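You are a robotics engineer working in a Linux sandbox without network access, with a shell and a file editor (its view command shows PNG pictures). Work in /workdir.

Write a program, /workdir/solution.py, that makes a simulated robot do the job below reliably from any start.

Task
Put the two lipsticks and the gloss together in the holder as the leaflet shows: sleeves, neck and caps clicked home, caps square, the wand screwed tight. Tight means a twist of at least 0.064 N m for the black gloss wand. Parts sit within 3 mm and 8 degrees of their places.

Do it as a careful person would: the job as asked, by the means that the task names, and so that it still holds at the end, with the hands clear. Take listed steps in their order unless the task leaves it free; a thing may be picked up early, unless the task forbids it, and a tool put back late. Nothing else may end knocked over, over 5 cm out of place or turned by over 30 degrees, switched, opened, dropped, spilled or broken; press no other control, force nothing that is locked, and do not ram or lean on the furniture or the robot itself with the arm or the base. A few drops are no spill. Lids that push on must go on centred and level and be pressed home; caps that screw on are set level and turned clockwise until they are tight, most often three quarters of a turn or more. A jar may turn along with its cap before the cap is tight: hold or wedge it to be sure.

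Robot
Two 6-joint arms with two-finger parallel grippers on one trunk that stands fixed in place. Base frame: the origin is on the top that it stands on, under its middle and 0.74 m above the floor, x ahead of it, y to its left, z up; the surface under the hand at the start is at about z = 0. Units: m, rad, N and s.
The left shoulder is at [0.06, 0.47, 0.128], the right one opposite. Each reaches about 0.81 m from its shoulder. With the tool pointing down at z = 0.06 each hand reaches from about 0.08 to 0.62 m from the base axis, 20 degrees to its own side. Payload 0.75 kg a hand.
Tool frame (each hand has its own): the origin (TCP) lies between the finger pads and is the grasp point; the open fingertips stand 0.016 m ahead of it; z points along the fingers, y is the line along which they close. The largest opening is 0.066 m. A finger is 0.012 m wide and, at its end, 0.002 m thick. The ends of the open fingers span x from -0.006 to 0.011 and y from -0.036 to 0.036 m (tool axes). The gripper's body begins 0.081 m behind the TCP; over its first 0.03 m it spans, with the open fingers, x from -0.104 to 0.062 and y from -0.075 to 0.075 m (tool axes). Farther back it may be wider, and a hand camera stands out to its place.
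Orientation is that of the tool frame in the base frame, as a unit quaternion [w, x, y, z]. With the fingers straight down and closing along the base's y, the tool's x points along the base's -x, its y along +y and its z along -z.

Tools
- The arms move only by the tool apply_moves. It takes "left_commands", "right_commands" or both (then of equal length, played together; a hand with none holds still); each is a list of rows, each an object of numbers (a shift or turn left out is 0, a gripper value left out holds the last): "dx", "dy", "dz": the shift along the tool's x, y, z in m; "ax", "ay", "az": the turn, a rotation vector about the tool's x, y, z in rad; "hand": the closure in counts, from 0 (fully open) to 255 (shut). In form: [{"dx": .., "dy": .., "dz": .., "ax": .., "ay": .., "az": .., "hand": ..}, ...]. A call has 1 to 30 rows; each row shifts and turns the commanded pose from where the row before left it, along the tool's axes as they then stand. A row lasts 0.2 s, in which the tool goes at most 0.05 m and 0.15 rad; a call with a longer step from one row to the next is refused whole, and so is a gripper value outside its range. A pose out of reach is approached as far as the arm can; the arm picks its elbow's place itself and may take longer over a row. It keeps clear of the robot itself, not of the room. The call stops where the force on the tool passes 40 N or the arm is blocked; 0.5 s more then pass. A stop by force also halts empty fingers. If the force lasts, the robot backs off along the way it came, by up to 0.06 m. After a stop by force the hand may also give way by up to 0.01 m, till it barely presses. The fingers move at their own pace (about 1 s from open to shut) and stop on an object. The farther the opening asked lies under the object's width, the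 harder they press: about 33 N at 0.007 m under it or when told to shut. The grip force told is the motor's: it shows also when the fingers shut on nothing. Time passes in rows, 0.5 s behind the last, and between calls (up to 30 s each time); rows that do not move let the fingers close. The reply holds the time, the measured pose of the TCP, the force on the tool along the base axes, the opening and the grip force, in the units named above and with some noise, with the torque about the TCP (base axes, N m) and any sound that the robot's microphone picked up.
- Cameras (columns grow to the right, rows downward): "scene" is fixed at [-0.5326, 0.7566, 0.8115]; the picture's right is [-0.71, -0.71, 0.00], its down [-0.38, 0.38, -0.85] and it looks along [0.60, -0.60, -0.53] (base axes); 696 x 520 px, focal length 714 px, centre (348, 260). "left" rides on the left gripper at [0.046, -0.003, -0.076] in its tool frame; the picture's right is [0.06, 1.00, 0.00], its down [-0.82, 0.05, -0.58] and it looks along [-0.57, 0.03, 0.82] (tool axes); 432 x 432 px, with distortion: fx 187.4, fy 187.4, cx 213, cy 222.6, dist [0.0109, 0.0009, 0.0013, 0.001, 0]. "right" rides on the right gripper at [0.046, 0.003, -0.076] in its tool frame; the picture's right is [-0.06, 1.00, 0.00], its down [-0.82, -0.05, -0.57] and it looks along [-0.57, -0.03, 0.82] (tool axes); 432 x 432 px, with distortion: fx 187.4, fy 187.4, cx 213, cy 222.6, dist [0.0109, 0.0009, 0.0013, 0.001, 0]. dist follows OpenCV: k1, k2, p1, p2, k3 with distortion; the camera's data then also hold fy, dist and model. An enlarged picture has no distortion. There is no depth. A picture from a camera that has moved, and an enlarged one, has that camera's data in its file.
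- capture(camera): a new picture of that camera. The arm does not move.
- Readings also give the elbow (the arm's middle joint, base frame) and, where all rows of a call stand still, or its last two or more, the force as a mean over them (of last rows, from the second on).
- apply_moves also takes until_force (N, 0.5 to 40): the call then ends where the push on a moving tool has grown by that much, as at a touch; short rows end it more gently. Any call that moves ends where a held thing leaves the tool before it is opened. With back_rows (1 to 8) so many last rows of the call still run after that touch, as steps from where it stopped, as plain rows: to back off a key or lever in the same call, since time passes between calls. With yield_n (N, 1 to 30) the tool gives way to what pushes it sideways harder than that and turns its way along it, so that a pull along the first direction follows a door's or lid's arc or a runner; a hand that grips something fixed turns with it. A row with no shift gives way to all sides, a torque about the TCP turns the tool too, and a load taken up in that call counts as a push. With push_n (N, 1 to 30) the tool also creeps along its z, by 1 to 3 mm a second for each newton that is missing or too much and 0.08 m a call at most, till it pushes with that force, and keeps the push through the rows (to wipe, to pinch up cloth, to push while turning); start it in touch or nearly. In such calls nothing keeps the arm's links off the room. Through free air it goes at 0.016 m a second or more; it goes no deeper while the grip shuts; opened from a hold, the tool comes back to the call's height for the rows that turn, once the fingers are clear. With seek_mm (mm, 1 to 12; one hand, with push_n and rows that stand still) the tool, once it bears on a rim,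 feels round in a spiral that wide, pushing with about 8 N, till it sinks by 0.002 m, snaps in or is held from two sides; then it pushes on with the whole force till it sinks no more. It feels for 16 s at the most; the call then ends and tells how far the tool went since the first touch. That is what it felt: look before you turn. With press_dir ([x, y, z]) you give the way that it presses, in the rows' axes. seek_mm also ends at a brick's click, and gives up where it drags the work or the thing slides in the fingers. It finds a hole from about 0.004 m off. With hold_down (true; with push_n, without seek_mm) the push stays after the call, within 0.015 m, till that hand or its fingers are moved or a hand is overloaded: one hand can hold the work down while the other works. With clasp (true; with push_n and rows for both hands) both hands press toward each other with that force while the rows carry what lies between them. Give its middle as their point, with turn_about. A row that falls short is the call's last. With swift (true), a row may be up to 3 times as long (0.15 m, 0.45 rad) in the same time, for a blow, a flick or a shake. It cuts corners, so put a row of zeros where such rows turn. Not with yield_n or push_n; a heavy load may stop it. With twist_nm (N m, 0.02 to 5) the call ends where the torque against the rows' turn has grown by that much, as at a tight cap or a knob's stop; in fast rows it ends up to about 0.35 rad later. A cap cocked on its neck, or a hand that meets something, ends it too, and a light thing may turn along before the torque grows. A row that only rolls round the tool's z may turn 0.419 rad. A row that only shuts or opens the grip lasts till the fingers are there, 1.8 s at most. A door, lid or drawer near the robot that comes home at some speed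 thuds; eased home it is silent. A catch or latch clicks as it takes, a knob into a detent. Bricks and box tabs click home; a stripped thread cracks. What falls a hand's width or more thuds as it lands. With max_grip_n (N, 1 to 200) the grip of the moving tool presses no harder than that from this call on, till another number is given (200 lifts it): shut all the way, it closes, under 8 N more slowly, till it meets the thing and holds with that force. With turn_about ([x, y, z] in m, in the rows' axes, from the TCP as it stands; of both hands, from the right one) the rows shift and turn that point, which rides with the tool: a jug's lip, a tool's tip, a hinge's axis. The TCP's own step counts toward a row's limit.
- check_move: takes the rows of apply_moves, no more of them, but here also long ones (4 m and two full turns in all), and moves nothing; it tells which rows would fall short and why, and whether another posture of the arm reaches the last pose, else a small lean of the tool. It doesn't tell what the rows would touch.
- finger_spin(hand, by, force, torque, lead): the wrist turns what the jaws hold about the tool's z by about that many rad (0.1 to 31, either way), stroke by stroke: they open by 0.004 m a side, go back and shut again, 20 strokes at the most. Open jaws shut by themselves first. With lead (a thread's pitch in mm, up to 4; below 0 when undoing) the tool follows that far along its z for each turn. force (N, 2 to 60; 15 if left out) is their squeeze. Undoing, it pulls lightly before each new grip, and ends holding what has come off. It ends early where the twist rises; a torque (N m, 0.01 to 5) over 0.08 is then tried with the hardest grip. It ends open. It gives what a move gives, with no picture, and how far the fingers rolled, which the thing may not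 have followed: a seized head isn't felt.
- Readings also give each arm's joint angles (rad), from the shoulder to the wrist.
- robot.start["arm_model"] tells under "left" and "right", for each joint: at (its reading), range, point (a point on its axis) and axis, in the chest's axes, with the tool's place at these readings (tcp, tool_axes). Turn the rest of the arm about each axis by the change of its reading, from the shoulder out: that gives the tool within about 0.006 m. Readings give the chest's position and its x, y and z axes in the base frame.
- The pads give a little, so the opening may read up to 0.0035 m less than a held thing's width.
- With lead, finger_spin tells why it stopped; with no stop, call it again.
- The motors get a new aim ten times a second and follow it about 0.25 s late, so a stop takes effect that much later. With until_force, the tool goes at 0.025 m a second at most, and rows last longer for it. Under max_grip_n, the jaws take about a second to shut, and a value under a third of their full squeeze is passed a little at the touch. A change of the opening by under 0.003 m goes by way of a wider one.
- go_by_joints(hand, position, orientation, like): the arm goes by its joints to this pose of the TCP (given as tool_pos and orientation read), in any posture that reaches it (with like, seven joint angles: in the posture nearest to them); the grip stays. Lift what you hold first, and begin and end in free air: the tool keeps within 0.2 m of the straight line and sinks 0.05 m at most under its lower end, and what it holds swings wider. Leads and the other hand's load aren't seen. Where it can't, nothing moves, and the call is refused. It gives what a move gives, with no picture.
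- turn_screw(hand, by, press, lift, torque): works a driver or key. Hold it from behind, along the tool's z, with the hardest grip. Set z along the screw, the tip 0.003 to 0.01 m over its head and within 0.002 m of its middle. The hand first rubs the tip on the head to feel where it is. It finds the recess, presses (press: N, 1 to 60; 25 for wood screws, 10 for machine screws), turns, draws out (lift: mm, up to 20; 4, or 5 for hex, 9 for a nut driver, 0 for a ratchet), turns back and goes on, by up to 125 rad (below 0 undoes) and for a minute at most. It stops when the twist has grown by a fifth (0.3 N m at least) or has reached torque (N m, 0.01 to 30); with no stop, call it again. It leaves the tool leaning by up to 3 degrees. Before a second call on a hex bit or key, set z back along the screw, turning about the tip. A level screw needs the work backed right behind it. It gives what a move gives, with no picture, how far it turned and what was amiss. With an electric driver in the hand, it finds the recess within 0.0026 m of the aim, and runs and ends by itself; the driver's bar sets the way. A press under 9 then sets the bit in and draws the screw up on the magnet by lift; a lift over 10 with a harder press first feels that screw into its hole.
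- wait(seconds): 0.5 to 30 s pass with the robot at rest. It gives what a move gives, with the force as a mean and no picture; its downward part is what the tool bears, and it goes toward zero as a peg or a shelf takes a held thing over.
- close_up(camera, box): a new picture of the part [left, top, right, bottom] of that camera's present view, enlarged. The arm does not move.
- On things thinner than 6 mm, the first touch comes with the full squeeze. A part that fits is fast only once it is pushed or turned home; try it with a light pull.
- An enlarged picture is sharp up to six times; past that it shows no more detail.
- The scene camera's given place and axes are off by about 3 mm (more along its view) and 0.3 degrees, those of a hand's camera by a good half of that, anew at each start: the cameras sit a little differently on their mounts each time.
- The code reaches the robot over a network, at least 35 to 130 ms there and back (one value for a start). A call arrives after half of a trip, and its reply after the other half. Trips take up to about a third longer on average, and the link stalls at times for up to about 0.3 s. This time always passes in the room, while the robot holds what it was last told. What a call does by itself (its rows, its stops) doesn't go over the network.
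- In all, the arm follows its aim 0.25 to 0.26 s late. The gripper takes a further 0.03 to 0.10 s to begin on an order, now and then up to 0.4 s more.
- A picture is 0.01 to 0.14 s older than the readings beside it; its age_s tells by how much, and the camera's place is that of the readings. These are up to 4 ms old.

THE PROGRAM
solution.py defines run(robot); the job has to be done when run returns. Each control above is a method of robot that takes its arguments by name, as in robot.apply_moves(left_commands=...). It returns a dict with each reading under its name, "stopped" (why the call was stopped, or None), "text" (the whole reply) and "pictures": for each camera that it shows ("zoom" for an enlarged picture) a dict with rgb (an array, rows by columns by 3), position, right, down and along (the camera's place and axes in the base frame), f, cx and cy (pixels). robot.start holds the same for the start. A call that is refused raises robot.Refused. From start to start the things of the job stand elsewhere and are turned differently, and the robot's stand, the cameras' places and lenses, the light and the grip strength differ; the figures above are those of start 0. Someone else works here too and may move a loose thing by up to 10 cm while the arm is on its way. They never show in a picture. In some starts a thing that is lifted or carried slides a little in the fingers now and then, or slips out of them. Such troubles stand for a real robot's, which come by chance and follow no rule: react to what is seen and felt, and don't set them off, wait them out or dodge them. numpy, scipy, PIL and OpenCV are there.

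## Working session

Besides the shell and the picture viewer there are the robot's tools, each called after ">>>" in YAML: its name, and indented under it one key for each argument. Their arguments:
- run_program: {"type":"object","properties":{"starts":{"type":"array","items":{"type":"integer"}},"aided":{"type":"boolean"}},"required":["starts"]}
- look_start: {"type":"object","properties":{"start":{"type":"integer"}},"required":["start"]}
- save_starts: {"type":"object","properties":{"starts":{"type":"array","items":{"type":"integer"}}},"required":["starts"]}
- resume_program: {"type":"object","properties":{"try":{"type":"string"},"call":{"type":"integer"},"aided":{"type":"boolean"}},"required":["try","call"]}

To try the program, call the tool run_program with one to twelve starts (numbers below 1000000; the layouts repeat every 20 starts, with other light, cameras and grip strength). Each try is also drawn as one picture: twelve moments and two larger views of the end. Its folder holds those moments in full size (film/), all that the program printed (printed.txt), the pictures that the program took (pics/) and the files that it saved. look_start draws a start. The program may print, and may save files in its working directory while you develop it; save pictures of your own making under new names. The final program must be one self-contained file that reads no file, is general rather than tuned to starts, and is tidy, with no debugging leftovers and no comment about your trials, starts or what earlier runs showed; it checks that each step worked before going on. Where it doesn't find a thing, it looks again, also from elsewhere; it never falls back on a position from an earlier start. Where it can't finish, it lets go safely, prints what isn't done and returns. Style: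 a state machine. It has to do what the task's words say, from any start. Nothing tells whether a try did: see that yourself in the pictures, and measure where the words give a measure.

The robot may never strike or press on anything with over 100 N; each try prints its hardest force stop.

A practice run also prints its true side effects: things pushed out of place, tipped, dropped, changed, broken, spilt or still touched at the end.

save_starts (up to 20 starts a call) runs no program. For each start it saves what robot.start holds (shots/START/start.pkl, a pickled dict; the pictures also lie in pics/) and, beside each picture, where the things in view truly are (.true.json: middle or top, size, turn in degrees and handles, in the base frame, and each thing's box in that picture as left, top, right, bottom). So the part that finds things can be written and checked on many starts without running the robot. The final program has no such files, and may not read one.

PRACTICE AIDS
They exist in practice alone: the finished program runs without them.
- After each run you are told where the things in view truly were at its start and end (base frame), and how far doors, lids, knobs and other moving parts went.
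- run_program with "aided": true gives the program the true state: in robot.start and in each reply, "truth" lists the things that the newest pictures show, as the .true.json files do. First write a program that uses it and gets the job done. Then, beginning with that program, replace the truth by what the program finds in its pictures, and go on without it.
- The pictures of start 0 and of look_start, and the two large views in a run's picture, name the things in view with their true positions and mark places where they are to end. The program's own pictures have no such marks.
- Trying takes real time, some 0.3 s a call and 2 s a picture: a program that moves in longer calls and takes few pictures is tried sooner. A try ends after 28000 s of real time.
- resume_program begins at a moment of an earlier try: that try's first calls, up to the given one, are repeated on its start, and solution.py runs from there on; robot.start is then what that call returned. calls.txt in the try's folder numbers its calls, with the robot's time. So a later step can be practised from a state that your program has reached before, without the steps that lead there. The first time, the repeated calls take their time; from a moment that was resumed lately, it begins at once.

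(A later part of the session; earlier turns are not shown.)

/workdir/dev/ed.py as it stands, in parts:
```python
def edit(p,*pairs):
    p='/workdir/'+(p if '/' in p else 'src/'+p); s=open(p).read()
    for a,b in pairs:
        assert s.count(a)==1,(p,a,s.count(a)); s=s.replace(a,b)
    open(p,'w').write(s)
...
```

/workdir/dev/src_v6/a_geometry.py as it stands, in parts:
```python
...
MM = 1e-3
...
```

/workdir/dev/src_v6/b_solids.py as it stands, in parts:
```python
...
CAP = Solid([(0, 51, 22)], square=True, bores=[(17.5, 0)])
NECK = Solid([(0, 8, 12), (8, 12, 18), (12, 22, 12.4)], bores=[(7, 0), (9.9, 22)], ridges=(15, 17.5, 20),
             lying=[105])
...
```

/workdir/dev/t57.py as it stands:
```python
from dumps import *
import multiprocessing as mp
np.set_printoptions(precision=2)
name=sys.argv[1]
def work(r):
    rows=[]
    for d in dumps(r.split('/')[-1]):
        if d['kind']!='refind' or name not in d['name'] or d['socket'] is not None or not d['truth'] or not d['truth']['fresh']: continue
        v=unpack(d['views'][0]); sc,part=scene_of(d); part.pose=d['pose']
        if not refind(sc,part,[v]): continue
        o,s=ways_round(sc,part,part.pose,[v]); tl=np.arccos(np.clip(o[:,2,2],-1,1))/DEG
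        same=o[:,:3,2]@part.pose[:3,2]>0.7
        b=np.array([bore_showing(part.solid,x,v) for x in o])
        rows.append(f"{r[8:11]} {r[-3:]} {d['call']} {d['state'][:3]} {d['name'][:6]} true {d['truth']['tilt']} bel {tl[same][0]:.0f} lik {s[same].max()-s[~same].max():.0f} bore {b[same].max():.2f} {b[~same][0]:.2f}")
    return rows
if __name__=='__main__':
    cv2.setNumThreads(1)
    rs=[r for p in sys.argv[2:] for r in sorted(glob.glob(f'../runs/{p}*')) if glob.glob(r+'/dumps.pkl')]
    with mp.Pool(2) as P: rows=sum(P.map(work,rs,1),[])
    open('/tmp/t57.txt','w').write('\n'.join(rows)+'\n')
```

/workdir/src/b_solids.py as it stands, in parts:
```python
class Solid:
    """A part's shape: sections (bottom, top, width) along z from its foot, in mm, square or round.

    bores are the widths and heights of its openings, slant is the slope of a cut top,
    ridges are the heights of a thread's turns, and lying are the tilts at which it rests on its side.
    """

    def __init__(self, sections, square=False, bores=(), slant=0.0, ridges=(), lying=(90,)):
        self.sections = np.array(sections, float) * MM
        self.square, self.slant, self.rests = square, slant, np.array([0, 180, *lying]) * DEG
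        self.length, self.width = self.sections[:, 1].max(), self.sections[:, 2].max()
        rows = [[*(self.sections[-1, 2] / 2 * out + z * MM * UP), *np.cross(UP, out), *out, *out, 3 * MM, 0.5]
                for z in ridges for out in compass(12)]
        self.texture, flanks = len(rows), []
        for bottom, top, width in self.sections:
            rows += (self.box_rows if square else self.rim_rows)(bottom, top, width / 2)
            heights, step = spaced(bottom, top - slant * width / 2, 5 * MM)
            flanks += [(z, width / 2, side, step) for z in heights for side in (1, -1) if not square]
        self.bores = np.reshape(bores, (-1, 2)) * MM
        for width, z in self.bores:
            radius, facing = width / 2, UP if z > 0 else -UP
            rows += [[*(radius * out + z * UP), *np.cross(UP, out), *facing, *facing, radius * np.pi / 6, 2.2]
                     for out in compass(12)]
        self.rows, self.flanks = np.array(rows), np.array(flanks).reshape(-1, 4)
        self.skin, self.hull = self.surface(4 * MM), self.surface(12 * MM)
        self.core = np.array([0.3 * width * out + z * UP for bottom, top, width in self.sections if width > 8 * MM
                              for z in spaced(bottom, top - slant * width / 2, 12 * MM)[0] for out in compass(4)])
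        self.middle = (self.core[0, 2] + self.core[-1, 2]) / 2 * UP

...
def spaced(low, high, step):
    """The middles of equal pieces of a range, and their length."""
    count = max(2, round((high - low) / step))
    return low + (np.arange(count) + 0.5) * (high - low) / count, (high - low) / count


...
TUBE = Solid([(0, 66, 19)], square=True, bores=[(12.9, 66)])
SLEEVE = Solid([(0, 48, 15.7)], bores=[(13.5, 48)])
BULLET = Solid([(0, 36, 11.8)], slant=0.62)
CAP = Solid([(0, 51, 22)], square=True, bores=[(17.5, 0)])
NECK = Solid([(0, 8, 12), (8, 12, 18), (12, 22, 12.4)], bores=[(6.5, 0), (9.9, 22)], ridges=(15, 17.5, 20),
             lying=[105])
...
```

```bash
cd /workdir/dev; python3 - <<'E'
from ed import *
edit('b_solids.py',('bores=[(6.5, 0), (9.9, 22)]','bores=[(7, 0), (9.9, 22)]'))
E
python3 t57.py sleeve 045 049 050 051 052 053; cp /tmp/t57.txt /tmp/t57a.txt
python3 - <<'E'
from ed import *
edit('b_solids.py',
('''ridges=(), lying=(90,)):''','''bevel=0.0, ridges=(), lying=(90,)):'''),
('''    bores are the widths and heights of its openings, slant is the slope of a cut top,
    ridges are the heights of a thread's turns, and lying are the tilts at which it rests on its side.''',
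'''    bores are the widths and heights of the rings on its ends, slant is the slope of a cut top, bevel is the height of
    its foot's chamfer, ridges are the heights of a thread's turns, and lying are the tilts at which it rests on its side.'''),
('''            rows += (self.box_rows if square else self.rim_rows)(bottom, top, width / 2)
            heights, step = spaced(bottom, top''','''            rows += (self.box_rows if square else self.rim_rows)(bottom + bevel * MM, top, width / 2)
            heights, step = spaced(bottom, top'''),
('SLEEVE = Solid([(0, 48, 15.7)], bores=[(13.5, 48)])','SLEEVE = Solid([(0, 48, 15.7)], bores=[(13.5, 48), (13.5, 0)], bevel=1.1)'))
E
python3 t57.py sleeve 045 049 050 051 052 053; cat > t58.py <<'E'
import sys,numpy as np
for f in sys.argv[1:]:
    R=[l.split() for l in open(f)]
    up=np.array([float(r[10]) for r in R if int(r[6])<5 and float(r[8])<20]); print(f,len(up),np.percentile(up,[0,5,25,50,75,100]))
    print('  '.join(f"{r[1]}/{r[2]}{r[3][0]} {r[6]}/{r[8]}:{r[10]}" for r in R if int(r[6])>=5))
E
python3 t58.py /tmp/t57a.txt /tmp/t57.txt
```

```text
Traceback (most recent call last):
  File "/workdir/dev/t58.py", line 4, in <module>
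    up=np.array([float(r[10]) for r in R if int(r[6])<5 and float(r[8])<20]); print(f,len(up),np.percentile(up,[0,5,25,50,75,100]))
                                            ~~~^^^^^^
ValueError: invalid literal for int() with base 10: 'true'
```

```bash
cd /workdir; ls; ls src dev; wc -l src/*.py; cat mk.sh; ls runs | tail -12
```

```text
__pycache__
data
dev
mk.sh
pics
runs
shots
solution.py
src
start0
truth_all.txt
dev:
an1.py
an2.py
an3.py
an4.py
an5.py
base0.py
base17.py
blob.py
calls.py
data.py
dumps.py
ed.py
env.sh
ex1.py
ex10.py
ex11.py
ex12.py
ex13.py
ex2.py
ex20.py
ex21.py
ex22.py
ex23.py
ex24.py
ex25.py
ex26.py
ex27.py
ex3.py
ex4.py
ex5.py
ex6.py
ex7.py
ex8.py
ex9.py
exp_drop.py
exp_screw.py
ins.py
j1.py
j2.py
j3.py
j4.py
j5.py
j6.py
lib.py
mkthaw.py
mkways.py
notes.py
plot.py
rect.py
replay.py
sheet.py
src_v1
src_v2
src_v3
src_v4
src_v5
src_v6
strokes.py
t1.py
t10.py
t11.py
t12.py
t13.py
t14.py
t15.py
t16.py
t17.py
t18.py
t19.py
t2.py
t20.py
t21.py
t22.py
t23.py
t24.py
t25.py
t26.py
t27.py
t28.py
t29.py
t3.py
t30.py
t31.py
t32.py
t33.py
t34.py
t35.py
t36.py
t4.py
t40.py
t41.py
t42.py
t43.py
t44.py
t45.py
t46.py
t47.py
t5.py
t50.py
t51.py
t52.py
t53.py
t54.py
t55.py
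t56.py
t57.py
t58.py
t6.py
t7.py
t8.py
t9.py
thaw.py
thawed.py
trace.py
tri.sh
vis0.py
xbase.py

src:
a_geometry.py
b_shapes.py
b_solids.py
c_vision.py
d_calibration.py
e_arm.py
f_scene.py
g_finding.py
h_planning.py
z_job.py
   170 src/a_geometry.py
    93 src/b_shapes.py
   137 src/b_solids.py
   239 src/c_vision.py
    98 src/d_calibration.py
   187 src/e_arm.py
   174 src/f_scene.py
   302 src/g_finding.py
   303 src/h_planning.py
   438 src/z_job.py
  2141 total
#!/bin/bash
# mk.sh [dev files]: builds solution.py
cd /workdir
cat src/[a-z]_*.py "$@" > solution.py
python3 -m py_compile solution.py && wc -l solution.py
052_start562
052_start567
052_start572
052_start574
052_start578
052_start579
053_start568
053_start569
053_start570
053_start571
053_start573
053_start577
```

```bash
cd /workdir; cat src/z_job.py
```

```text
# ---------------------------------------------------------------------------- the job

SURVEY = (  # the camera's x and y from the board's middle, and its heading, for the left hand
    (-0.14, 0.17, 0), (0.0, 0.17, 0), (-0.05, 0.18, -90), (-0.05, 0.37, -90), (-0.30, 0.19, 0))
WIDER_SURVEY = ((-0.12, 0.35, 0), (0.05, 0.35, 0), (-0.05, 0.25, 90), (-0.17, 0.22, -130))
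SURVEY_HEIGHT = 0.3
SURVEY_BOXES = ((0, 0, 228, 228), (204, 0, 432, 228))
LOOKOUT = np.array([0.13, 0.44, 0.19])  # where the left hand waits and watches, from the board's middle
PATIENCE, MOST_STOPS = 14, 4  # for one part: how often a state may come up, and how often a move may be stopped
PLAY = 2.5 * MM  # how far above its seat a part may seem to be
SNUG = 4.5 * MM  # within this of its seat, what holds a part up is its catch
BEARING = 5.5 * MM  # a hand that stays so far behind its aim bears on something
STEP, OVERRUN = 4.5 * MM, 3 * MM  # a step of a careful move, and how far beyond its end it aims
STROKE, THREAD_STROKES = 1.2, 11  # a stroke of the wrist in rad, and how many run the wand down its thread
THREAD_TRAVEL = 4 * MM
SLEEVE_RIM = 30 * MM  # how far above its seat a cap meets the sleeve
GUIDING_SQUEEZE, RUNNING_SQUEEZE, TIGHTENING_SQUEEZE = 3, 4, 15  # N; a light grip cannot pry the neck out
TIGHT = 0.066  # N m


class Job:
    """The state machine. Each state is a method that returns the next one."""

    def __init__(self, robot):
        self.robot = robot
        self.calibration = Calibration()
        self.sounds = []  # the snaps and pops heard since work on this part began
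        self.arms = [Arm(robot, name, self.calibration, self.sounds) for name in ("right", "left")]
        self.scene = Scene(self.calibration, leaflet_parts())
        self.todo = list(self.scene.parts)
        self.arm = self.arms[0]  # the arm at work
        self.move = Move()  # where its hand closes or opens next
        self.hold = None  # the part's pose in the tool frame while it is held
        self.origin = None  # where the held part was taken from
        self.misses = 0  # how often it has not gone in since
        self.strokes = 0  # how many the wand has had
        self.visits = Counter()

    @property
    def part(self):
        return self.todo[0]

    @property
    def clicked(self):
        return self.sounds[-1:] == ["snap"]

    def run(self):
        state = self.orient
        while state:
            self.visits[state] += 1
            if self.visits[state] > (MOST_STOPS if state == self.recover else PATIENCE):
                state = self.finish
            try:
                state = state()
            except (Stopped, self.robot.Refused) as trouble:
                print(f"Interrupted: {trouble}")
                state = self.let_go if state == self.finish else self.recover
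        print(f"Not done: {', '.join(part.name for part in self.todo)}." if self.todo else "The set is together.")

    # ------------------------------------------------------------------------ states

    def orient(self):
        """Finds the board in the first pictures."""
        views = [arm.lens for arm in self.arms]
        for arm in self.arms:
            arm.lens.hide_fingers(arm.mount, arm.opening, 3 * MM)
        self.calibration.place_board(find_board([*views, View(self.robot.start["pictures"]["scene"])]))
        for arm in self.arms:
            arm.place_view(arm.lens)
        self.scene.leaflet = self.calibration.board @ flat_pose(BOARD_SLAB[1][0] + 15 * MM, 0, 0)
        self.use(self.arms[1])
        return self.survey

    def survey(self):
        """Photographs the table from above and finds all parts that are not yet home."""
        wide = self.part.pose is None and self.visits[self.survey] % 2 == 0
        whole, enlarged = [], []
        for arm in sorted(self.arms, key=lambda arm: arm is not self.arm):
            self.use(arm)
            for x, y, heading in SURVEY + WIDER_SURVEY * wide:
                R = tool_axes(arm.side * heading * DEG, 10 * DEG)
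                eye = carry(self.calibration.board, (x, arm.side * y, SURVEY_HEIGHT))
                self.travel(pose(eye - R @ arm.mount[:3, 3], R), FULL_OPENING)
                whole.append(arm.photograph(self.bodies()))
                enlarged += [arm.photograph(self.bodies(), box) for box in SURVEY_BOXES]
        board = self.calibration.board
        for view in whole + enlarged:
            view.pose = board @ inverse(view.board) @ view.pose
        self.scene.find_leaflet(whole + enlarged)
        for part in self.todo:
            part.put(None)
        wand, stand = self.todo[-1], board @ WAND_STAND
        score, T = in_socket(wand, stand, facing(enlarged, stand[:3, 3] + wand.solid.length * UP))
        if score > LEAST_LIKENESS[wand.colour]:
            wand.put(T, stand)
        lost = [part for part in self.todo if part.pose is None]
        low, high = ((-0.12, -0.52), (0.68, 0.52)) if wide else board[:2, 3] + ((-0.32, -0.42), (0.24, 0.42))
        search = Search(self.scene, enlarged, low, high, [part.colour for part in lost])
        search.map_clutter()
        search.locate(lost)
        return self.choose

    def choose(self):
        """Plans the next grasp, once it is known where the next part is and which way round."""
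        if not self.todo:
            return self.finish
        if self.part.pose is None:
            return self.survey
        if self.part.rival is not None and self.visits[self.inspect] < 4:
            return self.inspect
        if self.part.solid is WAND and self.scene.in_seat(self.part, self.part.pose):
            return self.screw
        self.move = Planner(self.scene, self.arms, self.part).pick()
        return self.approach if self.move.arm else self.survey

    def inspect(self):
        """Looks at one end of the part from near."""
        part = self.part
        end = (part.pose, part.rival)[self.visits[self.inspect] % 2][:3, 2] * (1, 1, 0)
        side = unit(end + 0.2 * unit((0, np.sign(part.middle[1]), 0) - part.middle * (1, 0, 0)))
        move = viewpoint(self.scene, self.arms, part, unit(side + 0.7 * UP))
        if move.arm:
            self.use(move.arm)
            self.travel(move.tool)
            before, view = part.pose, self.look(part.hull)
            if not refind(self.scene, part, [view]):
                return self.survey
            view.pose = shifted(view.pose, carry(before, part.solid.middle) - part.middle)
            place_part(self.scene, part, before, [view, *part.views])
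        return self.choose

    def approach(self):
        """Brings the open hand over the part and aims it by a fresh look."""
        part, move = self.part, self.move
        self.use(move.arm)
        self.travel(move.hover, move.opening)
        before, view = part.pose, self.look(part.hull)
        if not refind(self.scene, part, [view]):
            move.arm.failures.append(move.arm.joints(move.tool))
            return self.survey
        if part.socket is None and reversed_in(self.scene, part, view):
            return self.choose
        move.tool = spun_like(part.solid, part.pose, before) @ inverse(before) @ move.tool
        return self.grasp

    def grasp(self):
        """Closes on the part, checks the width between the pads and lifts."""
        arm, part = self.arm, self.part
        if not self.reach_down():
            return self.withdraw
        hold = squared(part.solid, inverse(arm.tool) @ part.pose)
        arm.set_opening(0)
        if not grips(arm, part.solid, hold):
            return self.withdraw
        socket, rise = part.socket, (self.scene.floor(part.hull) - part.hull[:, 2]).max() + HOVER
        self.hold, self.origin, self.misses = hold, part.pose, 0
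        part.put(None)
        if socket is None:
            arm.move(backed_off(arm.tool, rise))
        elif distance(socket, self.scene.seat(part)) < PLAY:
            return self.insert
        else:
            self.draw_out(rise)
        return self.bring

    def bring(self):
        """Takes the part over its seat or over a free spot, and looks at how it lies in the hand."""
        arm, part = self.arm, self.part
        reluctance = 3 * DETOUR * (self.misses > 1 and part.solid is not WAND)
        move, seating = Planner(self.scene, self.arms, part).place(arm, self.hold, reluctance)
        if not move.arm:
            move = Move(0, arm, self.origin @ inverse(self.hold), self.move.opening, HOVER)
        self.move, planned = move, self.hold
        self.travel(move.hover)
        points = np.vstack([carry(arm.tool @ planned, part.solid.hull), carry(move.tool @ planned, part.depth * UP)])
        views = [self.look(points), self.watch(points)]
        if arm.empty:
            return self.recover
        self.hold = seen_hold(part, planned, arm, views)
        if distance(self.hold, planned) > 6 * MM or angle_between(self.hold[:3, 2], planned[:3, 2]) > 6 * DEG:
            return self.bring
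        move.tool = move.tool @ planned @ inverse(self.hold)
        return self.insert if seating else self.set_down

    def set_down(self):
        """Stands or lays the part on the free spot, to take it anew from there."""
        self.line_up(0)
        self.lower(-OVERRUN)
        self.part.put(self.scene.rested(self.part.solid, (self.move.tool @ self.hold)[None])[0])
        self.part.detours.append(self.part.pose)
        if self.misses:
            self.part.certainty = 0
        self.release()
        return self.choose

    def insert(self):
        """Lowers the part into its seat."""
        part = self.part
        seat = spun_like(part.solid, self.scene.seat(part), self.arm.tool @ self.hold)
        self.move.tool, self.move.rise = seat @ inverse(self.hold), part.depth + HOVER * 2 / 3
        self.line_up(part.depth)
        if part.solid is WAND:
            return self.feed if self.lower(part.depth / 2) else self.lift_off
        if part.solid is CAP and self.lower(SLEEVE_RIM + STEP):
            self.line_up(SLEEVE_RIM)
        self.lower(-OVERRUN)
        if self.height > SNUG and not self.clicked:
            self.arm.feel_for_hole(-UP)
        if self.height > SNUG and not self.clicked:
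            return self.lift_off
        return self.press if part.solid in CLICKING else self.check

    def feed(self):
        """Lets the wand the rest of the way down, in a grip so light that the neck guides it."""
        self.arm.set_opening(0, GUIDING_SQUEEZE)
        self.lower(MM)
        return self.check

    def press(self):
        """Presses the part home, harder and harder till it clicks or slips aside."""
        for _ in range(6):
            if self.clicked:
                break
            if np.linalg.norm(self.offset[:2]) > 3 * MM:
                return self.lift_off
            self.arm.press((self.arm.tool @ self.hold)[:3, 3], 4)
        return self.check

    def lift_off(self):
        """Lifts a part that has not gone in, to aim it anew."""
        self.misses += 1
        self.arm.rest()
        self.draw_out(self.move.rise - self.height)
        return self.bring

    def check(self):
        """Lets go of the part and looks whether it stands in its seat."""
        part = self.part
        seat = spun_like(part.solid, self.scene.seat(part), self.arm.tool @ self.hold)
        part.put(seat, seat)
        self.release()
        seen = self.sees_seated()
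        if self.clicked:
            part.put(seat, seat)
        elif not seen:
            return self.survey
        elif part.solid in CLICKING or part.pose[2, 3] > seat[2, 3] + PLAY:
            return self.choose
        return self.screw if part.solid is WAND else self.advance

    def screw(self):
        """Runs the wand down its thread, and goes on till it resists with the twist that counts as tight."""
        self.move = screwing_grasp(self.scene, self.arms, self.part)
        if not self.move.arm:
            return self.survey
        self.use(self.move.arm)
        self.travel(self.move.hover, self.move.opening)
        self.look(self.part.hull)
        if not self.reach_down():
            return self.withdraw
        for _ in range(max(THREAD_STROKES - self.strokes, 2)):
            self.stroke(RUNNING_SQUEEZE, 1.5 * MM)
        self.stroke(TIGHTENING_SQUEEZE, 0.8 * MM)
        resists = not self.stroke(TIGHTENING_SQUEEZE, 0.8 * MM, twist_nm=TIGHT)
        self.stroke(TIGHTENING_SQUEEZE, 0.8 * MM)
        self.arm.move(self.move.hover)
        if self.sounds[-1:] == ["pop"]:
            print("The wiper neck has come loose.")
            return self.finish
        if not self.sees_seated():
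            return self.survey
        sunk = (self.part.socket - self.part.pose)[2, 3] > THREAD_TRAVEL / 2
        return self.advance if resists and sunk else self.screw

    def advance(self):
        """Goes on to the next part."""
        self.todo.pop(0)
        for record in (self.visits, self.sounds, *(arm.failures for arm in self.arms)):
            record.clear()
        return self.choose

    def withdraw(self):
        """Backs off from a grasp that went wrong."""
        self.arm.failures.append(self.arm.joints(self.move.tool))
        self.arm.rest()
        self.arm.set_opening(self.move.opening)
        self.arm.move(self.move.hover)
        return self.survey if self.visits[self.withdraw] % 3 == 0 else self.choose

    def recover(self):
        """Gets clear after a stop, with the part if it is still in the hand."""
        arm = self.arm
        arm.read(self.robot.wait(seconds=1))
        arm.anchor()
        if self.hold is not None and self.scene.in_seat(self.part, arm.tool @ self.hold):
            return self.check
        if self.move.arm is arm:
            arm.failures.append(arm.joints(self.move.tool))
        if self.hold is not None and not arm.empty:
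            self.draw_out(self.part.depth + HOVER)
            return self.bring
        self.hold = None
        arm.set_opening(max(arm.opening, self.move.opening))
        arm.move(backed_off(arm.tool, 2 * HOVER))
        return self.survey

    def finish(self):
        """Puts back what the hand holds and takes the hands away."""
        if self.hold is not None:
            self.move = Move(0, self.arm, self.origin @ inverse(self.hold), self.move.opening, 4 * HOVER)
            self.travel(self.move.hover)
            self.line_up(0)
            self.lower(-OVERRUN)
            self.release()
        self.park()

    def let_go(self):
        """Opens the hand where it stands, since it can get no farther."""
        if self.hold is not None:
            self.arm.command([{"hand": 0}])

    # ------------------------------------------------------------------------ steps that the states share

    def bodies(self):
        held = [] if self.hold is None else [carry(self.arm.tool @ self.hold, self.part.solid.hull)]
        return held + [part.hull for part in self.scene.others()]

    def look(self, points):
        """An enlarged view of some points from the hand at work, once a whole view has placed that hand."""
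        self.arm.photograph(self.bodies())
        return self.arm.zoom_at(points, self.bodies(), 60)

    def watch(self, points):
        """An enlarged view of some points from the hand that waits, less what stands before them."""
        watcher, hand = self.arms[self.arm is self.arms[0]], hand_bodies(self.arm)
        view = watcher.zoom_at(points, self.bodies() + hand)
        eye = view.pose[:2, 3]
        reach = np.linalg.norm(points[:, :2] - eye, axis=1).min() - 10 * MM
        nearer = [part.hull for part in self.scene.others(self.part) if np.linalg.norm(part.middle[:2] - eye) < reach]
        view.hide(hand + nearer, 2)
        return view

    def sees_seated(self):
        """Measures the part's pose in its seat with both hands' cameras; false if it is not there."""
        return refind(self.scene, self.part, [self.look(self.part.hull), self.watch(self.part.hull)])

    def travel(self, goal, opening=None):
        """Takes the hand at work to a pose; it changes to a given opening only once it has risen clear."""
        arm = self.arm
        load = () if self.hold is None else carry(self.hold, self.part.solid.hull)
        rise, onward = route(self.scene, arm, goal, opening or arm.opening, load)
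        if opening and abs(opening - arm.opening) > MM:
            arm.follow(rise, learn=False)
            arm.set_opening(opening)
            rise = ()
        arm.follow([*rise, *onward])

    def park(self):
        """Takes the hand at work aside, to where its camera sees the holder."""
        place = carry(self.calibration.board, LOOKOUT * (1, self.arm.side, 1))
        x, y, _ = self.calibration.holder[:3, 3] - place
        self.travel(pose(place, tool_axes(np.arctan2(y, x), 10 * DEG)))
        self.arm.photograph(self.bodies())

    def use(self, arm):
        """Makes an arm the one at work, after the other has made way."""
        if arm is not self.arm:
            self.park()
            self.arm = arm

    def reach_down(self):
        """Goes from above to the planned pose with the fingers open; false if something is in the way."""
        arm, goal = self.arm, self.move.tool
        arm.settle(self.move.hover, 1.2 * MM, FINGER_TIP, height=0.5, tries=2)
        arm.move(goal, step=8 * MM)
        if arm.miss(goal, PAD) < BEARING:
            arm.settle(goal, MM, PAD)
        return arm.miss(goal, PAD) < 3 * MM

    @property
    def offset(self):
        """Where the held part is, from its planned place."""
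        return ((self.arm.tool - self.move.tool) @ self.hold)[:3, 3]

    @property
    def height(self):
        return self.offset[2]

    def line_up(self, depth):
        """Brings the held part exactly over its planned place, a little higher than it has to go down."""
        goal = shifted(self.move.tool, min(depth + 4 * MM, self.height + 7 * MM) * UP)
        self.arm.move(goal, step=8 * MM)
        self.arm.settle(goal, 0.7 * MM, self.hold[:3, 3], height=0.25, tries=5)

    def lower(self, height):
        """Lowers the held part in small steps to a height over its planned place; false if it clicks or bears before."""
        for level in np.arange(height, self.height - STEP / 2, STEP)[::-1]:
            self.arm.follow([self.arm.joints(shifted(self.move.tool, level * UP))], learn=False)
            if self.height - level > BEARING or self.clicked:
                return False
        return True

    def draw_out(self, rise):
        """Lifts the held part in small steps, feeling for the way out where it catches."""
        arm, start = self.arm, self.arm.tool
        for level in np.arange(STEP, rise + STEP, STEP):
            if level > (arm.tool - start)[2, 3]:
                arm.follow([arm.joints(shifted(start, level * UP))], learn=False)
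            if level > (arm.tool - start)[2, 3] + BEARING:
                arm.feel_for_hole(UP)

    def release(self):
        arm = self.arm
        arm.rest()
        arm.set_opening(self.move.opening)
        rise = carry(arm.tool @ self.hold, self.part.solid.hull)[:, 2].max() + HOVER - carry(arm.tool, FINGER_TIP)[2]
        self.hold = None
        arm.move(backed_off(arm.tool, rise))

    def stroke(self, squeeze, tolerance, **limit):
        """Centres the hand on the wand and turns it by one stroke of the wrist; false if the limit ends that."""
        arm, goal = self.arm, self.move.tool
        arm.settle(goal, tolerance, PAD, height=0.4, tries=5)
        arm.rest()
        arm.set_opening(0, squeeze)
        if not grips(arm, WAND, inverse(goal) @ self.part.pose):
            raise Stopped("the wand is not between the pads")
        whole = arm.roll(STROKE, 6 if limit else 4, **limit)
        arm.set_opening(self.move.opening)
        arm.roll(arm.linkage.sense * (arm.joints(goal) - arm.q)[5], 4)
        self.strokes += 1
        return whole


def run(robot):
    Job(robot).run()
```

```bash
cd /workdir; cat src/a_geometry.py src/b_shapes.py src/b_solids.py
```

```text
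"""Puts the two lipsticks and the gloss together in their holder.

The hands' cameras calibrate both arms against the work board and find the parts by fitting
models of them to edges and colours. A state machine then takes the parts in the leaflet's order:
it looks, plans a grasp, picks, stands a part up or passes it on where needed, inserts it and
checks the result.
"""
import copy
import itertools
import re
from collections import Counter
from dataclasses import dataclass, field
from functools import cached_property

import cv2
import numpy as np
from scipy import ndimage
from scipy.spatial.transform import Rotation

MM = 1e-3
DEG = np.pi / 180
UP = np.array([0.0, 0.0, 1.0])


# ---------------------------------------------------------------------------- poses

def dot(a, b):
    return np.einsum("...i,...i", a, b)


def unit(v):
    return v / np.sqrt(dot(v, v) + 1e-24)[..., None]


def turn(vector):
    """The rotation matrix of a rotation vector."""
    return cv2.Rodrigues(np.asarray(vector, float))[0]


def turn_vector(R):
    return Rotation.from_matrix(R).as_rotvec()


def about_axis(angle, first, second):
    R = np.tile(np.eye(3), np.shape(angle) + (1, 1))
    R[..., first, first] = R[..., second, second] = np.cos(angle)
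    R[..., second, first] = np.sin(angle)
    R[..., first, second] = -R[..., second, first]
    return R


def about_z(angle):
    return about_axis(angle, 0, 1)


def about_y(angle):
    return about_axis(angle, 2, 0)


def pose(position=(0, 0, 0), R=np.eye(3)):
    """A pose, or a stack of them."""
    T = np.tile(np.eye(4), np.broadcast_shapes(np.shape(position)[:-1], R.shape[:-2]) + (1, 1))
    T[..., :3, 3], T[..., :3, :3] = position, R
    return T


def inverse(T):
    return np.linalg.inv(T)


def carry(T, points):
    return (np.reshape(points, (-1, 3)) @ T[:3, :3].T + T[:3, 3]).reshape(np.shape(points))


def carry_each(poses, points):
    """The points under each of a stack of poses."""
    return points @ poses[:, :3, :3].transpose(0, 2, 1) + poses[:, None, :3, 3]


def nudged(T, step):
    """The pose shifted and turned along its own axes by six numbers."""
    return T @ pose(step[:3], turn(step[3:6]))


def shifted(T, shift):
    return pose(T[:3, 3] + shift, T[:3, :3])


def between(A, B, share):
    swing = turn_vector(A[:3, :3].T @ B[:3, :3])
    return pose(A[:3, 3] + share * (B[:3, 3] - A[:3, 3]), A[:3, :3] @ turn(share * swing))


def flat_pose(x, y, yaw):
    return pose((x, y, 0), about_z(yaw))


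def distance(A, B):
    return np.linalg.norm(A[:3, 3] - B[:3, 3])


def angle_between(a, b):
    return np.arccos(np.clip(a @ b, -1, 1))


def wrapped(angle, period=2 * np.pi):
    return (angle + period / 2) % period - period / 2


def tool_axes(heading, tilt=0.0):
    """Fingers down, the camera looking along the heading; a tilt swings the fingers that way."""
    return about_z(heading) @ about_y(np.pi - tilt)


# ---------------------------------------------------------------------------- arm geometry

UPPER_ARM, FOREARM, HAND_LENGTH, ELBOW_CRANK = 0.3059, 0.3, 0.1998, 0.196
JOINT_LOW = np.array([-2.0, -1.6, 0.5, -2.4, 0.3, -2.9])
JOINT_HIGH = np.array([2.6, 1.15, 2.9, 2.4, 2.12, 2.9])


class Linkage:
    """Waist, shoulder, elbow, forearm roll, wrist pitch and wrist roll of one arm."""

    def __init__(self, shoulder):
        self.shoulder = np.asarray(shoulder)
        self.sense = -np.sign(shoulder[1])

    def links(self, q):
        """The elbow, the wrist, the forearm's axes and the tool's axes, for joint angles or a stack of them."""
        q = np.moveaxis(q, -1, 0)
        waist = about_z(self.sense * q[0])
        forearm = waist @ about_y(q[1] + q[2])
        elbow = self.shoulder + UPPER_ARM * (waist @ about_y(q[1] + ELBOW_CRANK))[..., 2]
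        tool = forearm @ about_z(self.sense * q[3]) @ about_y(q[4]) @ about_z(self.sense * q[5])
        return elbow, elbow + FOREARM * forearm[..., 2], forearm, tool

    def tool(self, q):
        _, wrist, _, axes = self.links(q)
        return pose(wrist + HAND_LENGTH * axes[..., 2], axes)

    def joints(self, T):
        """The joint angles for a tool pose or a stack of them; out of reach, those of the stretched arm."""
        x, y, z = np.moveaxis(T[..., :3, 3] - HAND_LENGTH * T[..., :3, 2] - self.shoulder, -1, 0)
        span, azimuth, lean = np.sqrt(x * x + y * y + z * z), np.arctan2(y, x), np.arctan2(np.hypot(x, y), z)
        excess = UPPER_ARM ** 2 - FOREARM ** 2
        upper = lean - np.arccos(np.clip((span ** 2 + excess) / (2 * UPPER_ARM * span), -1, 1)) - ELBOW_CRANK
        fore = lean + np.arccos(np.clip((span ** 2 - excess) / (2 * FOREARM * span), -1, 1))
        M = about_y(-fore) @ about_z(-azimuth) @ T[..., :3, :3]
        return np.stack([self.sense * azimuth, upper, fore - upper,
                         self.sense * np.arctan2(M[..., 1, 2], M[..., 0, 2]), np.arccos(np.clip(M[..., 2, 2], -1, 1)),
                         self.sense * np.arctan2(M[..., 2, 1], -M[..., 2, 0])], -1)

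    def torques(self, q, point, force):
        """The joint torques that a force at a point of the hand makes."""
        elbow, wrist, forearm, tool = self.links(q)
        pitch_axis = (forearm @ about_z(self.sense * q[3]))[:, 1]
        axes = np.array([self.sense * UP, forearm[:, 1], forearm[:, 1],
                         self.sense * forearm[:, 2], pitch_axis, self.sense * tool[:, 2]])
        origins = np.array([self.shoulder, self.shoulder, elbow, wrist, wrist, wrist])
        return (np.cross(point - origins, force) * axes).sum(1)

    def weight(self, q):
        """The joint torques of the arm's own weight."""
        elbow, wrist, forearm, tool = self.links(q)
        outward = np.cross(forearm[:, 1], UP)
        load = self.torques(q, wrist + tool @ (-0.01, 0, 0.075), -8.8 * UP)
        load[1:3] += 1.0 * forearm[:, 2] @ outward
        load[1] += 11.6 * (elbow - self.shoulder) @ outward
        return load


# ---------------------------------------------------------------------------- shapes

GREEN_INSIDE, GREEN_OUTSIDE, PAPER_INSIDE = (-1, 1, 0), (1, -1, 0), (-0.6, 0, 1)
BRIGHT_INSIDE, DARK_INSIDE, RED_INSIDE = (0.3, 0.1, 0.2), (-0.2, -0.2, -0.2), (1, -0.5, -0.5)


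def rectangle_edges(x, y, z, size_x, size_y, step, corner, contrast):
    """Rows of point, tangent and contrast round a level rectangle; lengths in mm."""
    rows = []
    for nx, ny in ((1, 0), (0, 1), (-1, 0), (0, -1)):
        half = (size_y if nx else size_x) / 2 - corner
        for s in np.linspace(-half, half, max(2, int(2 * half / step) + 1)):
            point = (x + nx * size_x / 2 - ny * s, y + ny * size_y / 2 + nx * s, z)
            rows.append([*np.multiply(point, MM), -ny, nx, 0, *contrast])
    return rows


def circle_edges(x, y, z, radius, contrast):
    return [[(x + radius * np.cos(a)) * MM, (y + radius * np.sin(a)) * MM, z * MM,
             -np.sin(a), np.cos(a), 0, *contrast] for a in np.arange(12) * np.pi / 6]


class Drawing:
    """Fixed edges with a known change of colour across them; the first rows are the bold ones."""

    def __init__(self, bold, fine=()):
        self.rows = np.array([*bold, *fine], float)
        self.bold = len(bold)

    def edges(self, eye, coarse):
        rows = self.rows[:self.bold] if coarse else self.rows
        return rows[:, :3], rows[:, 3:6], rows[:, 6:]


def block(x, y, top, size_x, size_y):
    """A box that stands on the table, as its pose and half sizes; lengths in mm."""
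    return pose(np.array([x, y, top / 2]) * MM), np.array([size_x, size_y, top]) * MM / 2


BOX_CORNERS = np.array(list(itertools.product((-1, 1), repeat=3)))
BOARD_TOP, HOLDER_TOP = 8 * MM, 30 * MM
BOARD_SLAB = block(0, 0, 8, 240, 540)
BOARD_BLOCKS = [block(0, 182, 24, 34, 116), block(-75, -182, 24, 34, 116), block(5, -152, 24, 30, 30),
                block(80, -215, 70, 28, 28)]
BOARD = Drawing(
    rectangle_edges(0, 0, 7.2, 240, 539.8, 10, 15, GREEN_INSIDE)
    + rectangle_edges(0, 182, 24, 34.1, 116, 6, 4, BRIGHT_INSIDE)
    + rectangle_edges(-75, -182, 24, 34.1, 116, 6, 4, BRIGHT_INSIDE)
    + rectangle_edges(5, -152, 24, 30.1, 30.1, 6, 4, BRIGHT_INSIDE),
    [row for x, y, radius in ((0, 153, 8.45), (0, 211, 8.45), (-75, -153, 6.6), (-75, -211, 6.6), (5, -152, 6.6))
     for row in circle_edges(x, y, 24, radius, DARK_INSIDE)])

HOLDER_ON_BOARD = np.array([-10 * MM, 0, 0])
HOLDER_BLOCK = block(0, 0, 30, 70, 184)
HOLDER_LABELS = pose(np.array([-25, 0, 30]) * MM), np.array([7, 83, 0]) * MM
POCKET_PITCH = 58
HOLDER = Drawing(
    rectangle_edges(0, 0, 30, 70, 184.2, 4, 4, GREEN_OUTSIDE),
    [row for k, mouth in ((1, 24.1), (0, 24.1), (-1, 21.3))
     for row in rectangle_edges(0, k * POCKET_PITCH, 30, mouth, mouth, 5, 4, DARK_INSIDE)
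     + rectangle_edges(-25, k * POCKET_PITCH, 30, 13.2, 47.4, 3, 2, RED_INSIDE)])

LEAFLET_WIDTH, LEAFLET_HEIGHT, LEAFLET_LEAN = 420 * MM, 265 * MM, 0.51
LEAFLET_SLOPE = np.array([LEAFLET_LEAN, 0, 1])
LEAFLET = Drawing(
    [[2 * MM, y, 2 * MM, 0, -1, 0, *PAPER_INSIDE] for y in np.linspace(-0.2, 0.2, 41)]
    + [[*(z * LEAFLET_SLOPE + (0, side * LEAFLET_WIDTH / 2, 0)), *(-side * unit(LEAFLET_SLOPE)), *PAPER_INSIDE]
       for z in np.linspace(0.006, 0.06, 10) for side in (1, -1)])

FINGER_TIP = np.array([3.6, 0, 16]) * MM
FULL_OPENING = 66 * MM


def finger_section(back, opening):
    """The corners of the +y finger's section, that many mm behind its tip: outer, then inner."""
    near, far = 8.5 + 0.2 * back, -1.3 - 0.36 * back
    inner, outer = 0.1 * back, min(2.25 + 0.44 * back, 25)
    corners = np.array([[near, outer], [far, outer], [far, inner], [near, inner]])
    return np.c_[corners, np.full(4, 16 - back)] * MM + (0, opening / 2, 0)


def finger_drawing(opening):
    """The fingertips' outline as the hand's own camera sees it."""
    tip, root = finger_section(0, opening), finger_section(24, opening)
    rows = []
    for start, end, count in ((root[0], tip[0], 10), (tip[3], tip[2], 5), (tip[2], root[2], 10)):
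        for share in np.linspace(0.15, 0.85, count):
            point, tangent = start + share * (end - start), unit(end - start)
            rows.append([*point, *tangent, *DARK_INSIDE])
            rows.append([*point * (1, -1, 1), *tangent * (-1, 1, -1), *DARK_INSIDE])
    return Drawing(rows)


class Solid:
    """A part's shape: sections (bottom, top, width) along z from its foot, in mm, square or round.

    bores are the widths and heights of the rings on its ends, slant is the slope of a cut top, bevel is the height of
    its foot's chamfer, ridges are the heights of a thread's turns, and lying are the tilts at which it rests on its side.
    """

    def __init__(self, sections, square=False, bores=(), slant=0.0, bevel=0.0, ridges=(), lying=(90,)):
        self.sections = np.array(sections, float) * MM
        self.square, self.slant, self.rests = square, slant, np.array([0, 180, *lying]) * DEG
        self.length, self.width = self.sections[:, 1].max(), self.sections[:, 2].max()
        rows = [[*(self.sections[-1, 2] / 2 * out + z * MM * UP), *np.cross(UP, out), *out, *out, 3 * MM, 0.5]
                for z in ridges for out in compass(12)]
        self.texture, flanks = len(rows), []
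        for bottom, top, width in self.sections:
            rows += (self.box_rows if square else self.rim_rows)(bottom + bevel * MM, top, width / 2)
            heights, step = spaced(bottom, top - slant * width / 2, 5 * MM)
            flanks += [(z, width / 2, side, step) for z in heights for side in (1, -1) if not square]
        self.bores = np.reshape(bores, (-1, 2)) * MM
        for width, z in self.bores:
            radius, facing = width / 2, UP if z > 0 else -UP
            rows += [[*(radius * out + z * UP), *np.cross(UP, out), *facing, *facing, radius * np.pi / 6, 2.2]
                     for out in compass(12)]
        self.rows, self.flanks = np.array(rows), np.array(flanks).reshape(-1, 4)
        self.skin, self.hull = self.surface(4 * MM), self.surface(12 * MM)
        self.core = np.array([0.3 * width * out + z * UP for bottom, top, width in self.sections if width > 8 * MM
                              for z in spaced(bottom, top - slant * width / 2, 12 * MM)[0] for out in compass(4)])
        self.middle = (self.core[0, 2] + self.core[-1, 2]) / 2 * UP

    @staticmethod
    def box_rows(bottom, top, half):
        """Rows of point, tangent, both faces' normals, length and weight as an inner edge."""
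        rows = []
        for out in compass(4):
            along = np.cross(UP, out)
            places, step = spaced(-half + MM, half - MM, 5 * MM)
            rows += [[*((half - EDGE_ROUNDING) * out + s * along + (z - EDGE_ROUNDING * facing) * UP), *along, *out,
                      *(facing * UP), step, 0.4] for s in places for z, facing in ((bottom, -1), (top, 1))]
            heights, step = spaced(bottom + MM, top - MM, 6 * MM)
            rows += [[*((half - EDGE_ROUNDING) * (out + along) + z * UP), *UP, *out, *along, step, 0.3] for z in heights]
        return rows

    def rim_rows(self, bottom, top, radius):
        rows = []
        for out in compass(12):
            along = np.cross(UP, out)
            rows.append([*(radius * out + bottom * UP), *along, *out, *-UP, radius * np.pi / 6, 0.5])
            rows.append([*(radius * out + (top + self.slant * radius * (out[0] - 1)) * UP),
                         *unit(along + self.slant * along[0] * UP), *out, *unit(UP - (self.slant, 0, 0)),
                         radius * np.pi / 6, 0.5])
        return rows

    def above(self, height):
        """The same solid, showing only above that height on its axis."""
        upper = copy.copy(self)
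        upper.rows, upper.core = self.rows[self.rows[:, 2] > height], self.core[self.core[:, 2] > height]
        upper.flanks = self.flanks[self.flanks[:, 0] > height]
        return upper

    def outline(self, eyes):
        """For eyes in the part's frame: the edges' points, tangents and seen lengths, and which are outline."""
        count = len(eyes)
        sight = unit(eyes[:, None] - self.rows[:, :3])
        first, second = dot(sight, self.rows[:, 6:9]), dot(sight, self.rows[:, 9:12])
        inner = np.minimum(first, second) > 0
        weights = np.clip(8 * np.maximum(first, second), 0, 1) * np.where(inner, self.rows[:, 13], 1)
        weights *= self.rows[:, 12] * np.sqrt(1.0001 - dot(sight, self.rows[:, 3:6]) ** 2)
        points, tangents = (np.broadcast_to(self.rows[:, k:k + 3], sight.shape) for k in (0, 3))
        if not self.square:
            z, radius, side, step = self.flanks.T
            reach = np.maximum(np.hypot(eyes[:, :1], eyes[:, 1:2]), radius)
            bearing = np.arctan2(eyes[:, 1:2], eyes[:, :1]) + side * np.arccos(radius / reach)
            flank = np.stack([radius * np.cos(bearing), radius * np.sin(bearing), np.tile(z, (count, 1))], 2)
            points = np.concatenate([points, flank], 1)
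            tangents = np.concatenate([tangents, np.broadcast_to(UP, flank.shape)], 1)
            weights = np.c_[weights, step * (reach - radius) / np.hypot(reach, eyes[:, 2:] - z)]
            inner = np.c_[inner, np.zeros(flank.shape[:2], bool)]
        if len(self.sections) > 1:
            ray = eyes[:, None] - points
            for bottom, top, width in self.sections:
                for level in (bottom, top):
                    share = (level - points[..., 2]) / (ray[..., 2] + 1e-9)
                    x, y = (points[..., k] + share * ray[..., k] for k in (0, 1))
                    weights *= (share < 1e-4) | (x * x + y * y > (width / 2 - 0.4 * MM) ** 2)
        return points, tangents, weights, ~inner

    def edges(self, eye, coarse):
        points, tangents, weights, outer = (a[0] for a in self.outline(eye[None]))
        seen = (weights > 0.7 * MM) & (outer | (not coarse))
        seen[:self.texture] = False
        return points[seen], tangents[seen], None

    def surface(self, step):
        """Points all over the surface, about that far apart."""
        points = []
        for bottom, top, width in self.sections:
            ring = compass(8 * int(np.pi * width / step / 8 + 1)) * width / 2
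            if self.square:
                ring *= width / 2 / np.abs(ring).max(1, keepdims=True)
            tops = top + self.slant * (ring[:, :1] - width / 2)
            points += [ring + (bottom + share * (tops - bottom)) * UP
                       for share in np.linspace(0, 1, int((top - bottom) / step) + 2)]
            points += [ring[::2] / 2 + z * UP for z in (bottom, top - self.slant * width / 2)]
        return np.vstack(points)

    def clearance(self, points):
        """How far points in the part's frame lie outside it."""
        side = np.abs(points[..., :2]).max(-1) if self.square else np.linalg.norm(points[..., :2], axis=-1)
        gaps = []
        for bottom, top, width in self.sections:
            a, b = side - width / 2, np.abs(points[..., 2] - (bottom + top) / 2) - (top - bottom) / 2
            gaps.append(np.hypot(np.maximum(a, 0), np.maximum(b, 0)) + np.minimum(np.maximum(a, b), 0))
        return np.min(gaps, 0)


def spaced(low, high, step):
    """The middles of equal pieces of a range, and their length."""
    count = max(2, round((high - low) / step))
    return low + (np.arange(count) + 0.5) * (high - low) / count, (high - low) / count


def compass(count):
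    angles = np.arange(count) * 2 * np.pi / count
    return np.stack([np.cos(angles), np.sin(angles), np.zeros(count)], 1)


EDGE_ROUNDING = 0.2 * MM
CASE = Solid([(0, 24, 22)], square=True, bores=[(16.4, 24)])
TUBE = Solid([(0, 66, 19)], square=True, bores=[(12.9, 66)])
SLEEVE = Solid([(0, 48, 15.7)], bores=[(13.5, 48), (13.5, 0)], bevel=1.1)
BULLET = Solid([(0, 36, 11.8)], slant=0.62)
CAP = Solid([(0, 51, 22)], square=True, bores=[(17.5, 0)])
NECK = Solid([(0, 8, 12), (8, 12, 18), (12, 22, 12.4)], bores=[(7, 0), (9.9, 22)], ridges=(15, 17.5, 20),
             lying=[105])
WAND = Solid([(0, 10, 5), (10, 54, 3.4), (54, 88, 19)], lying=(83, 90))
```

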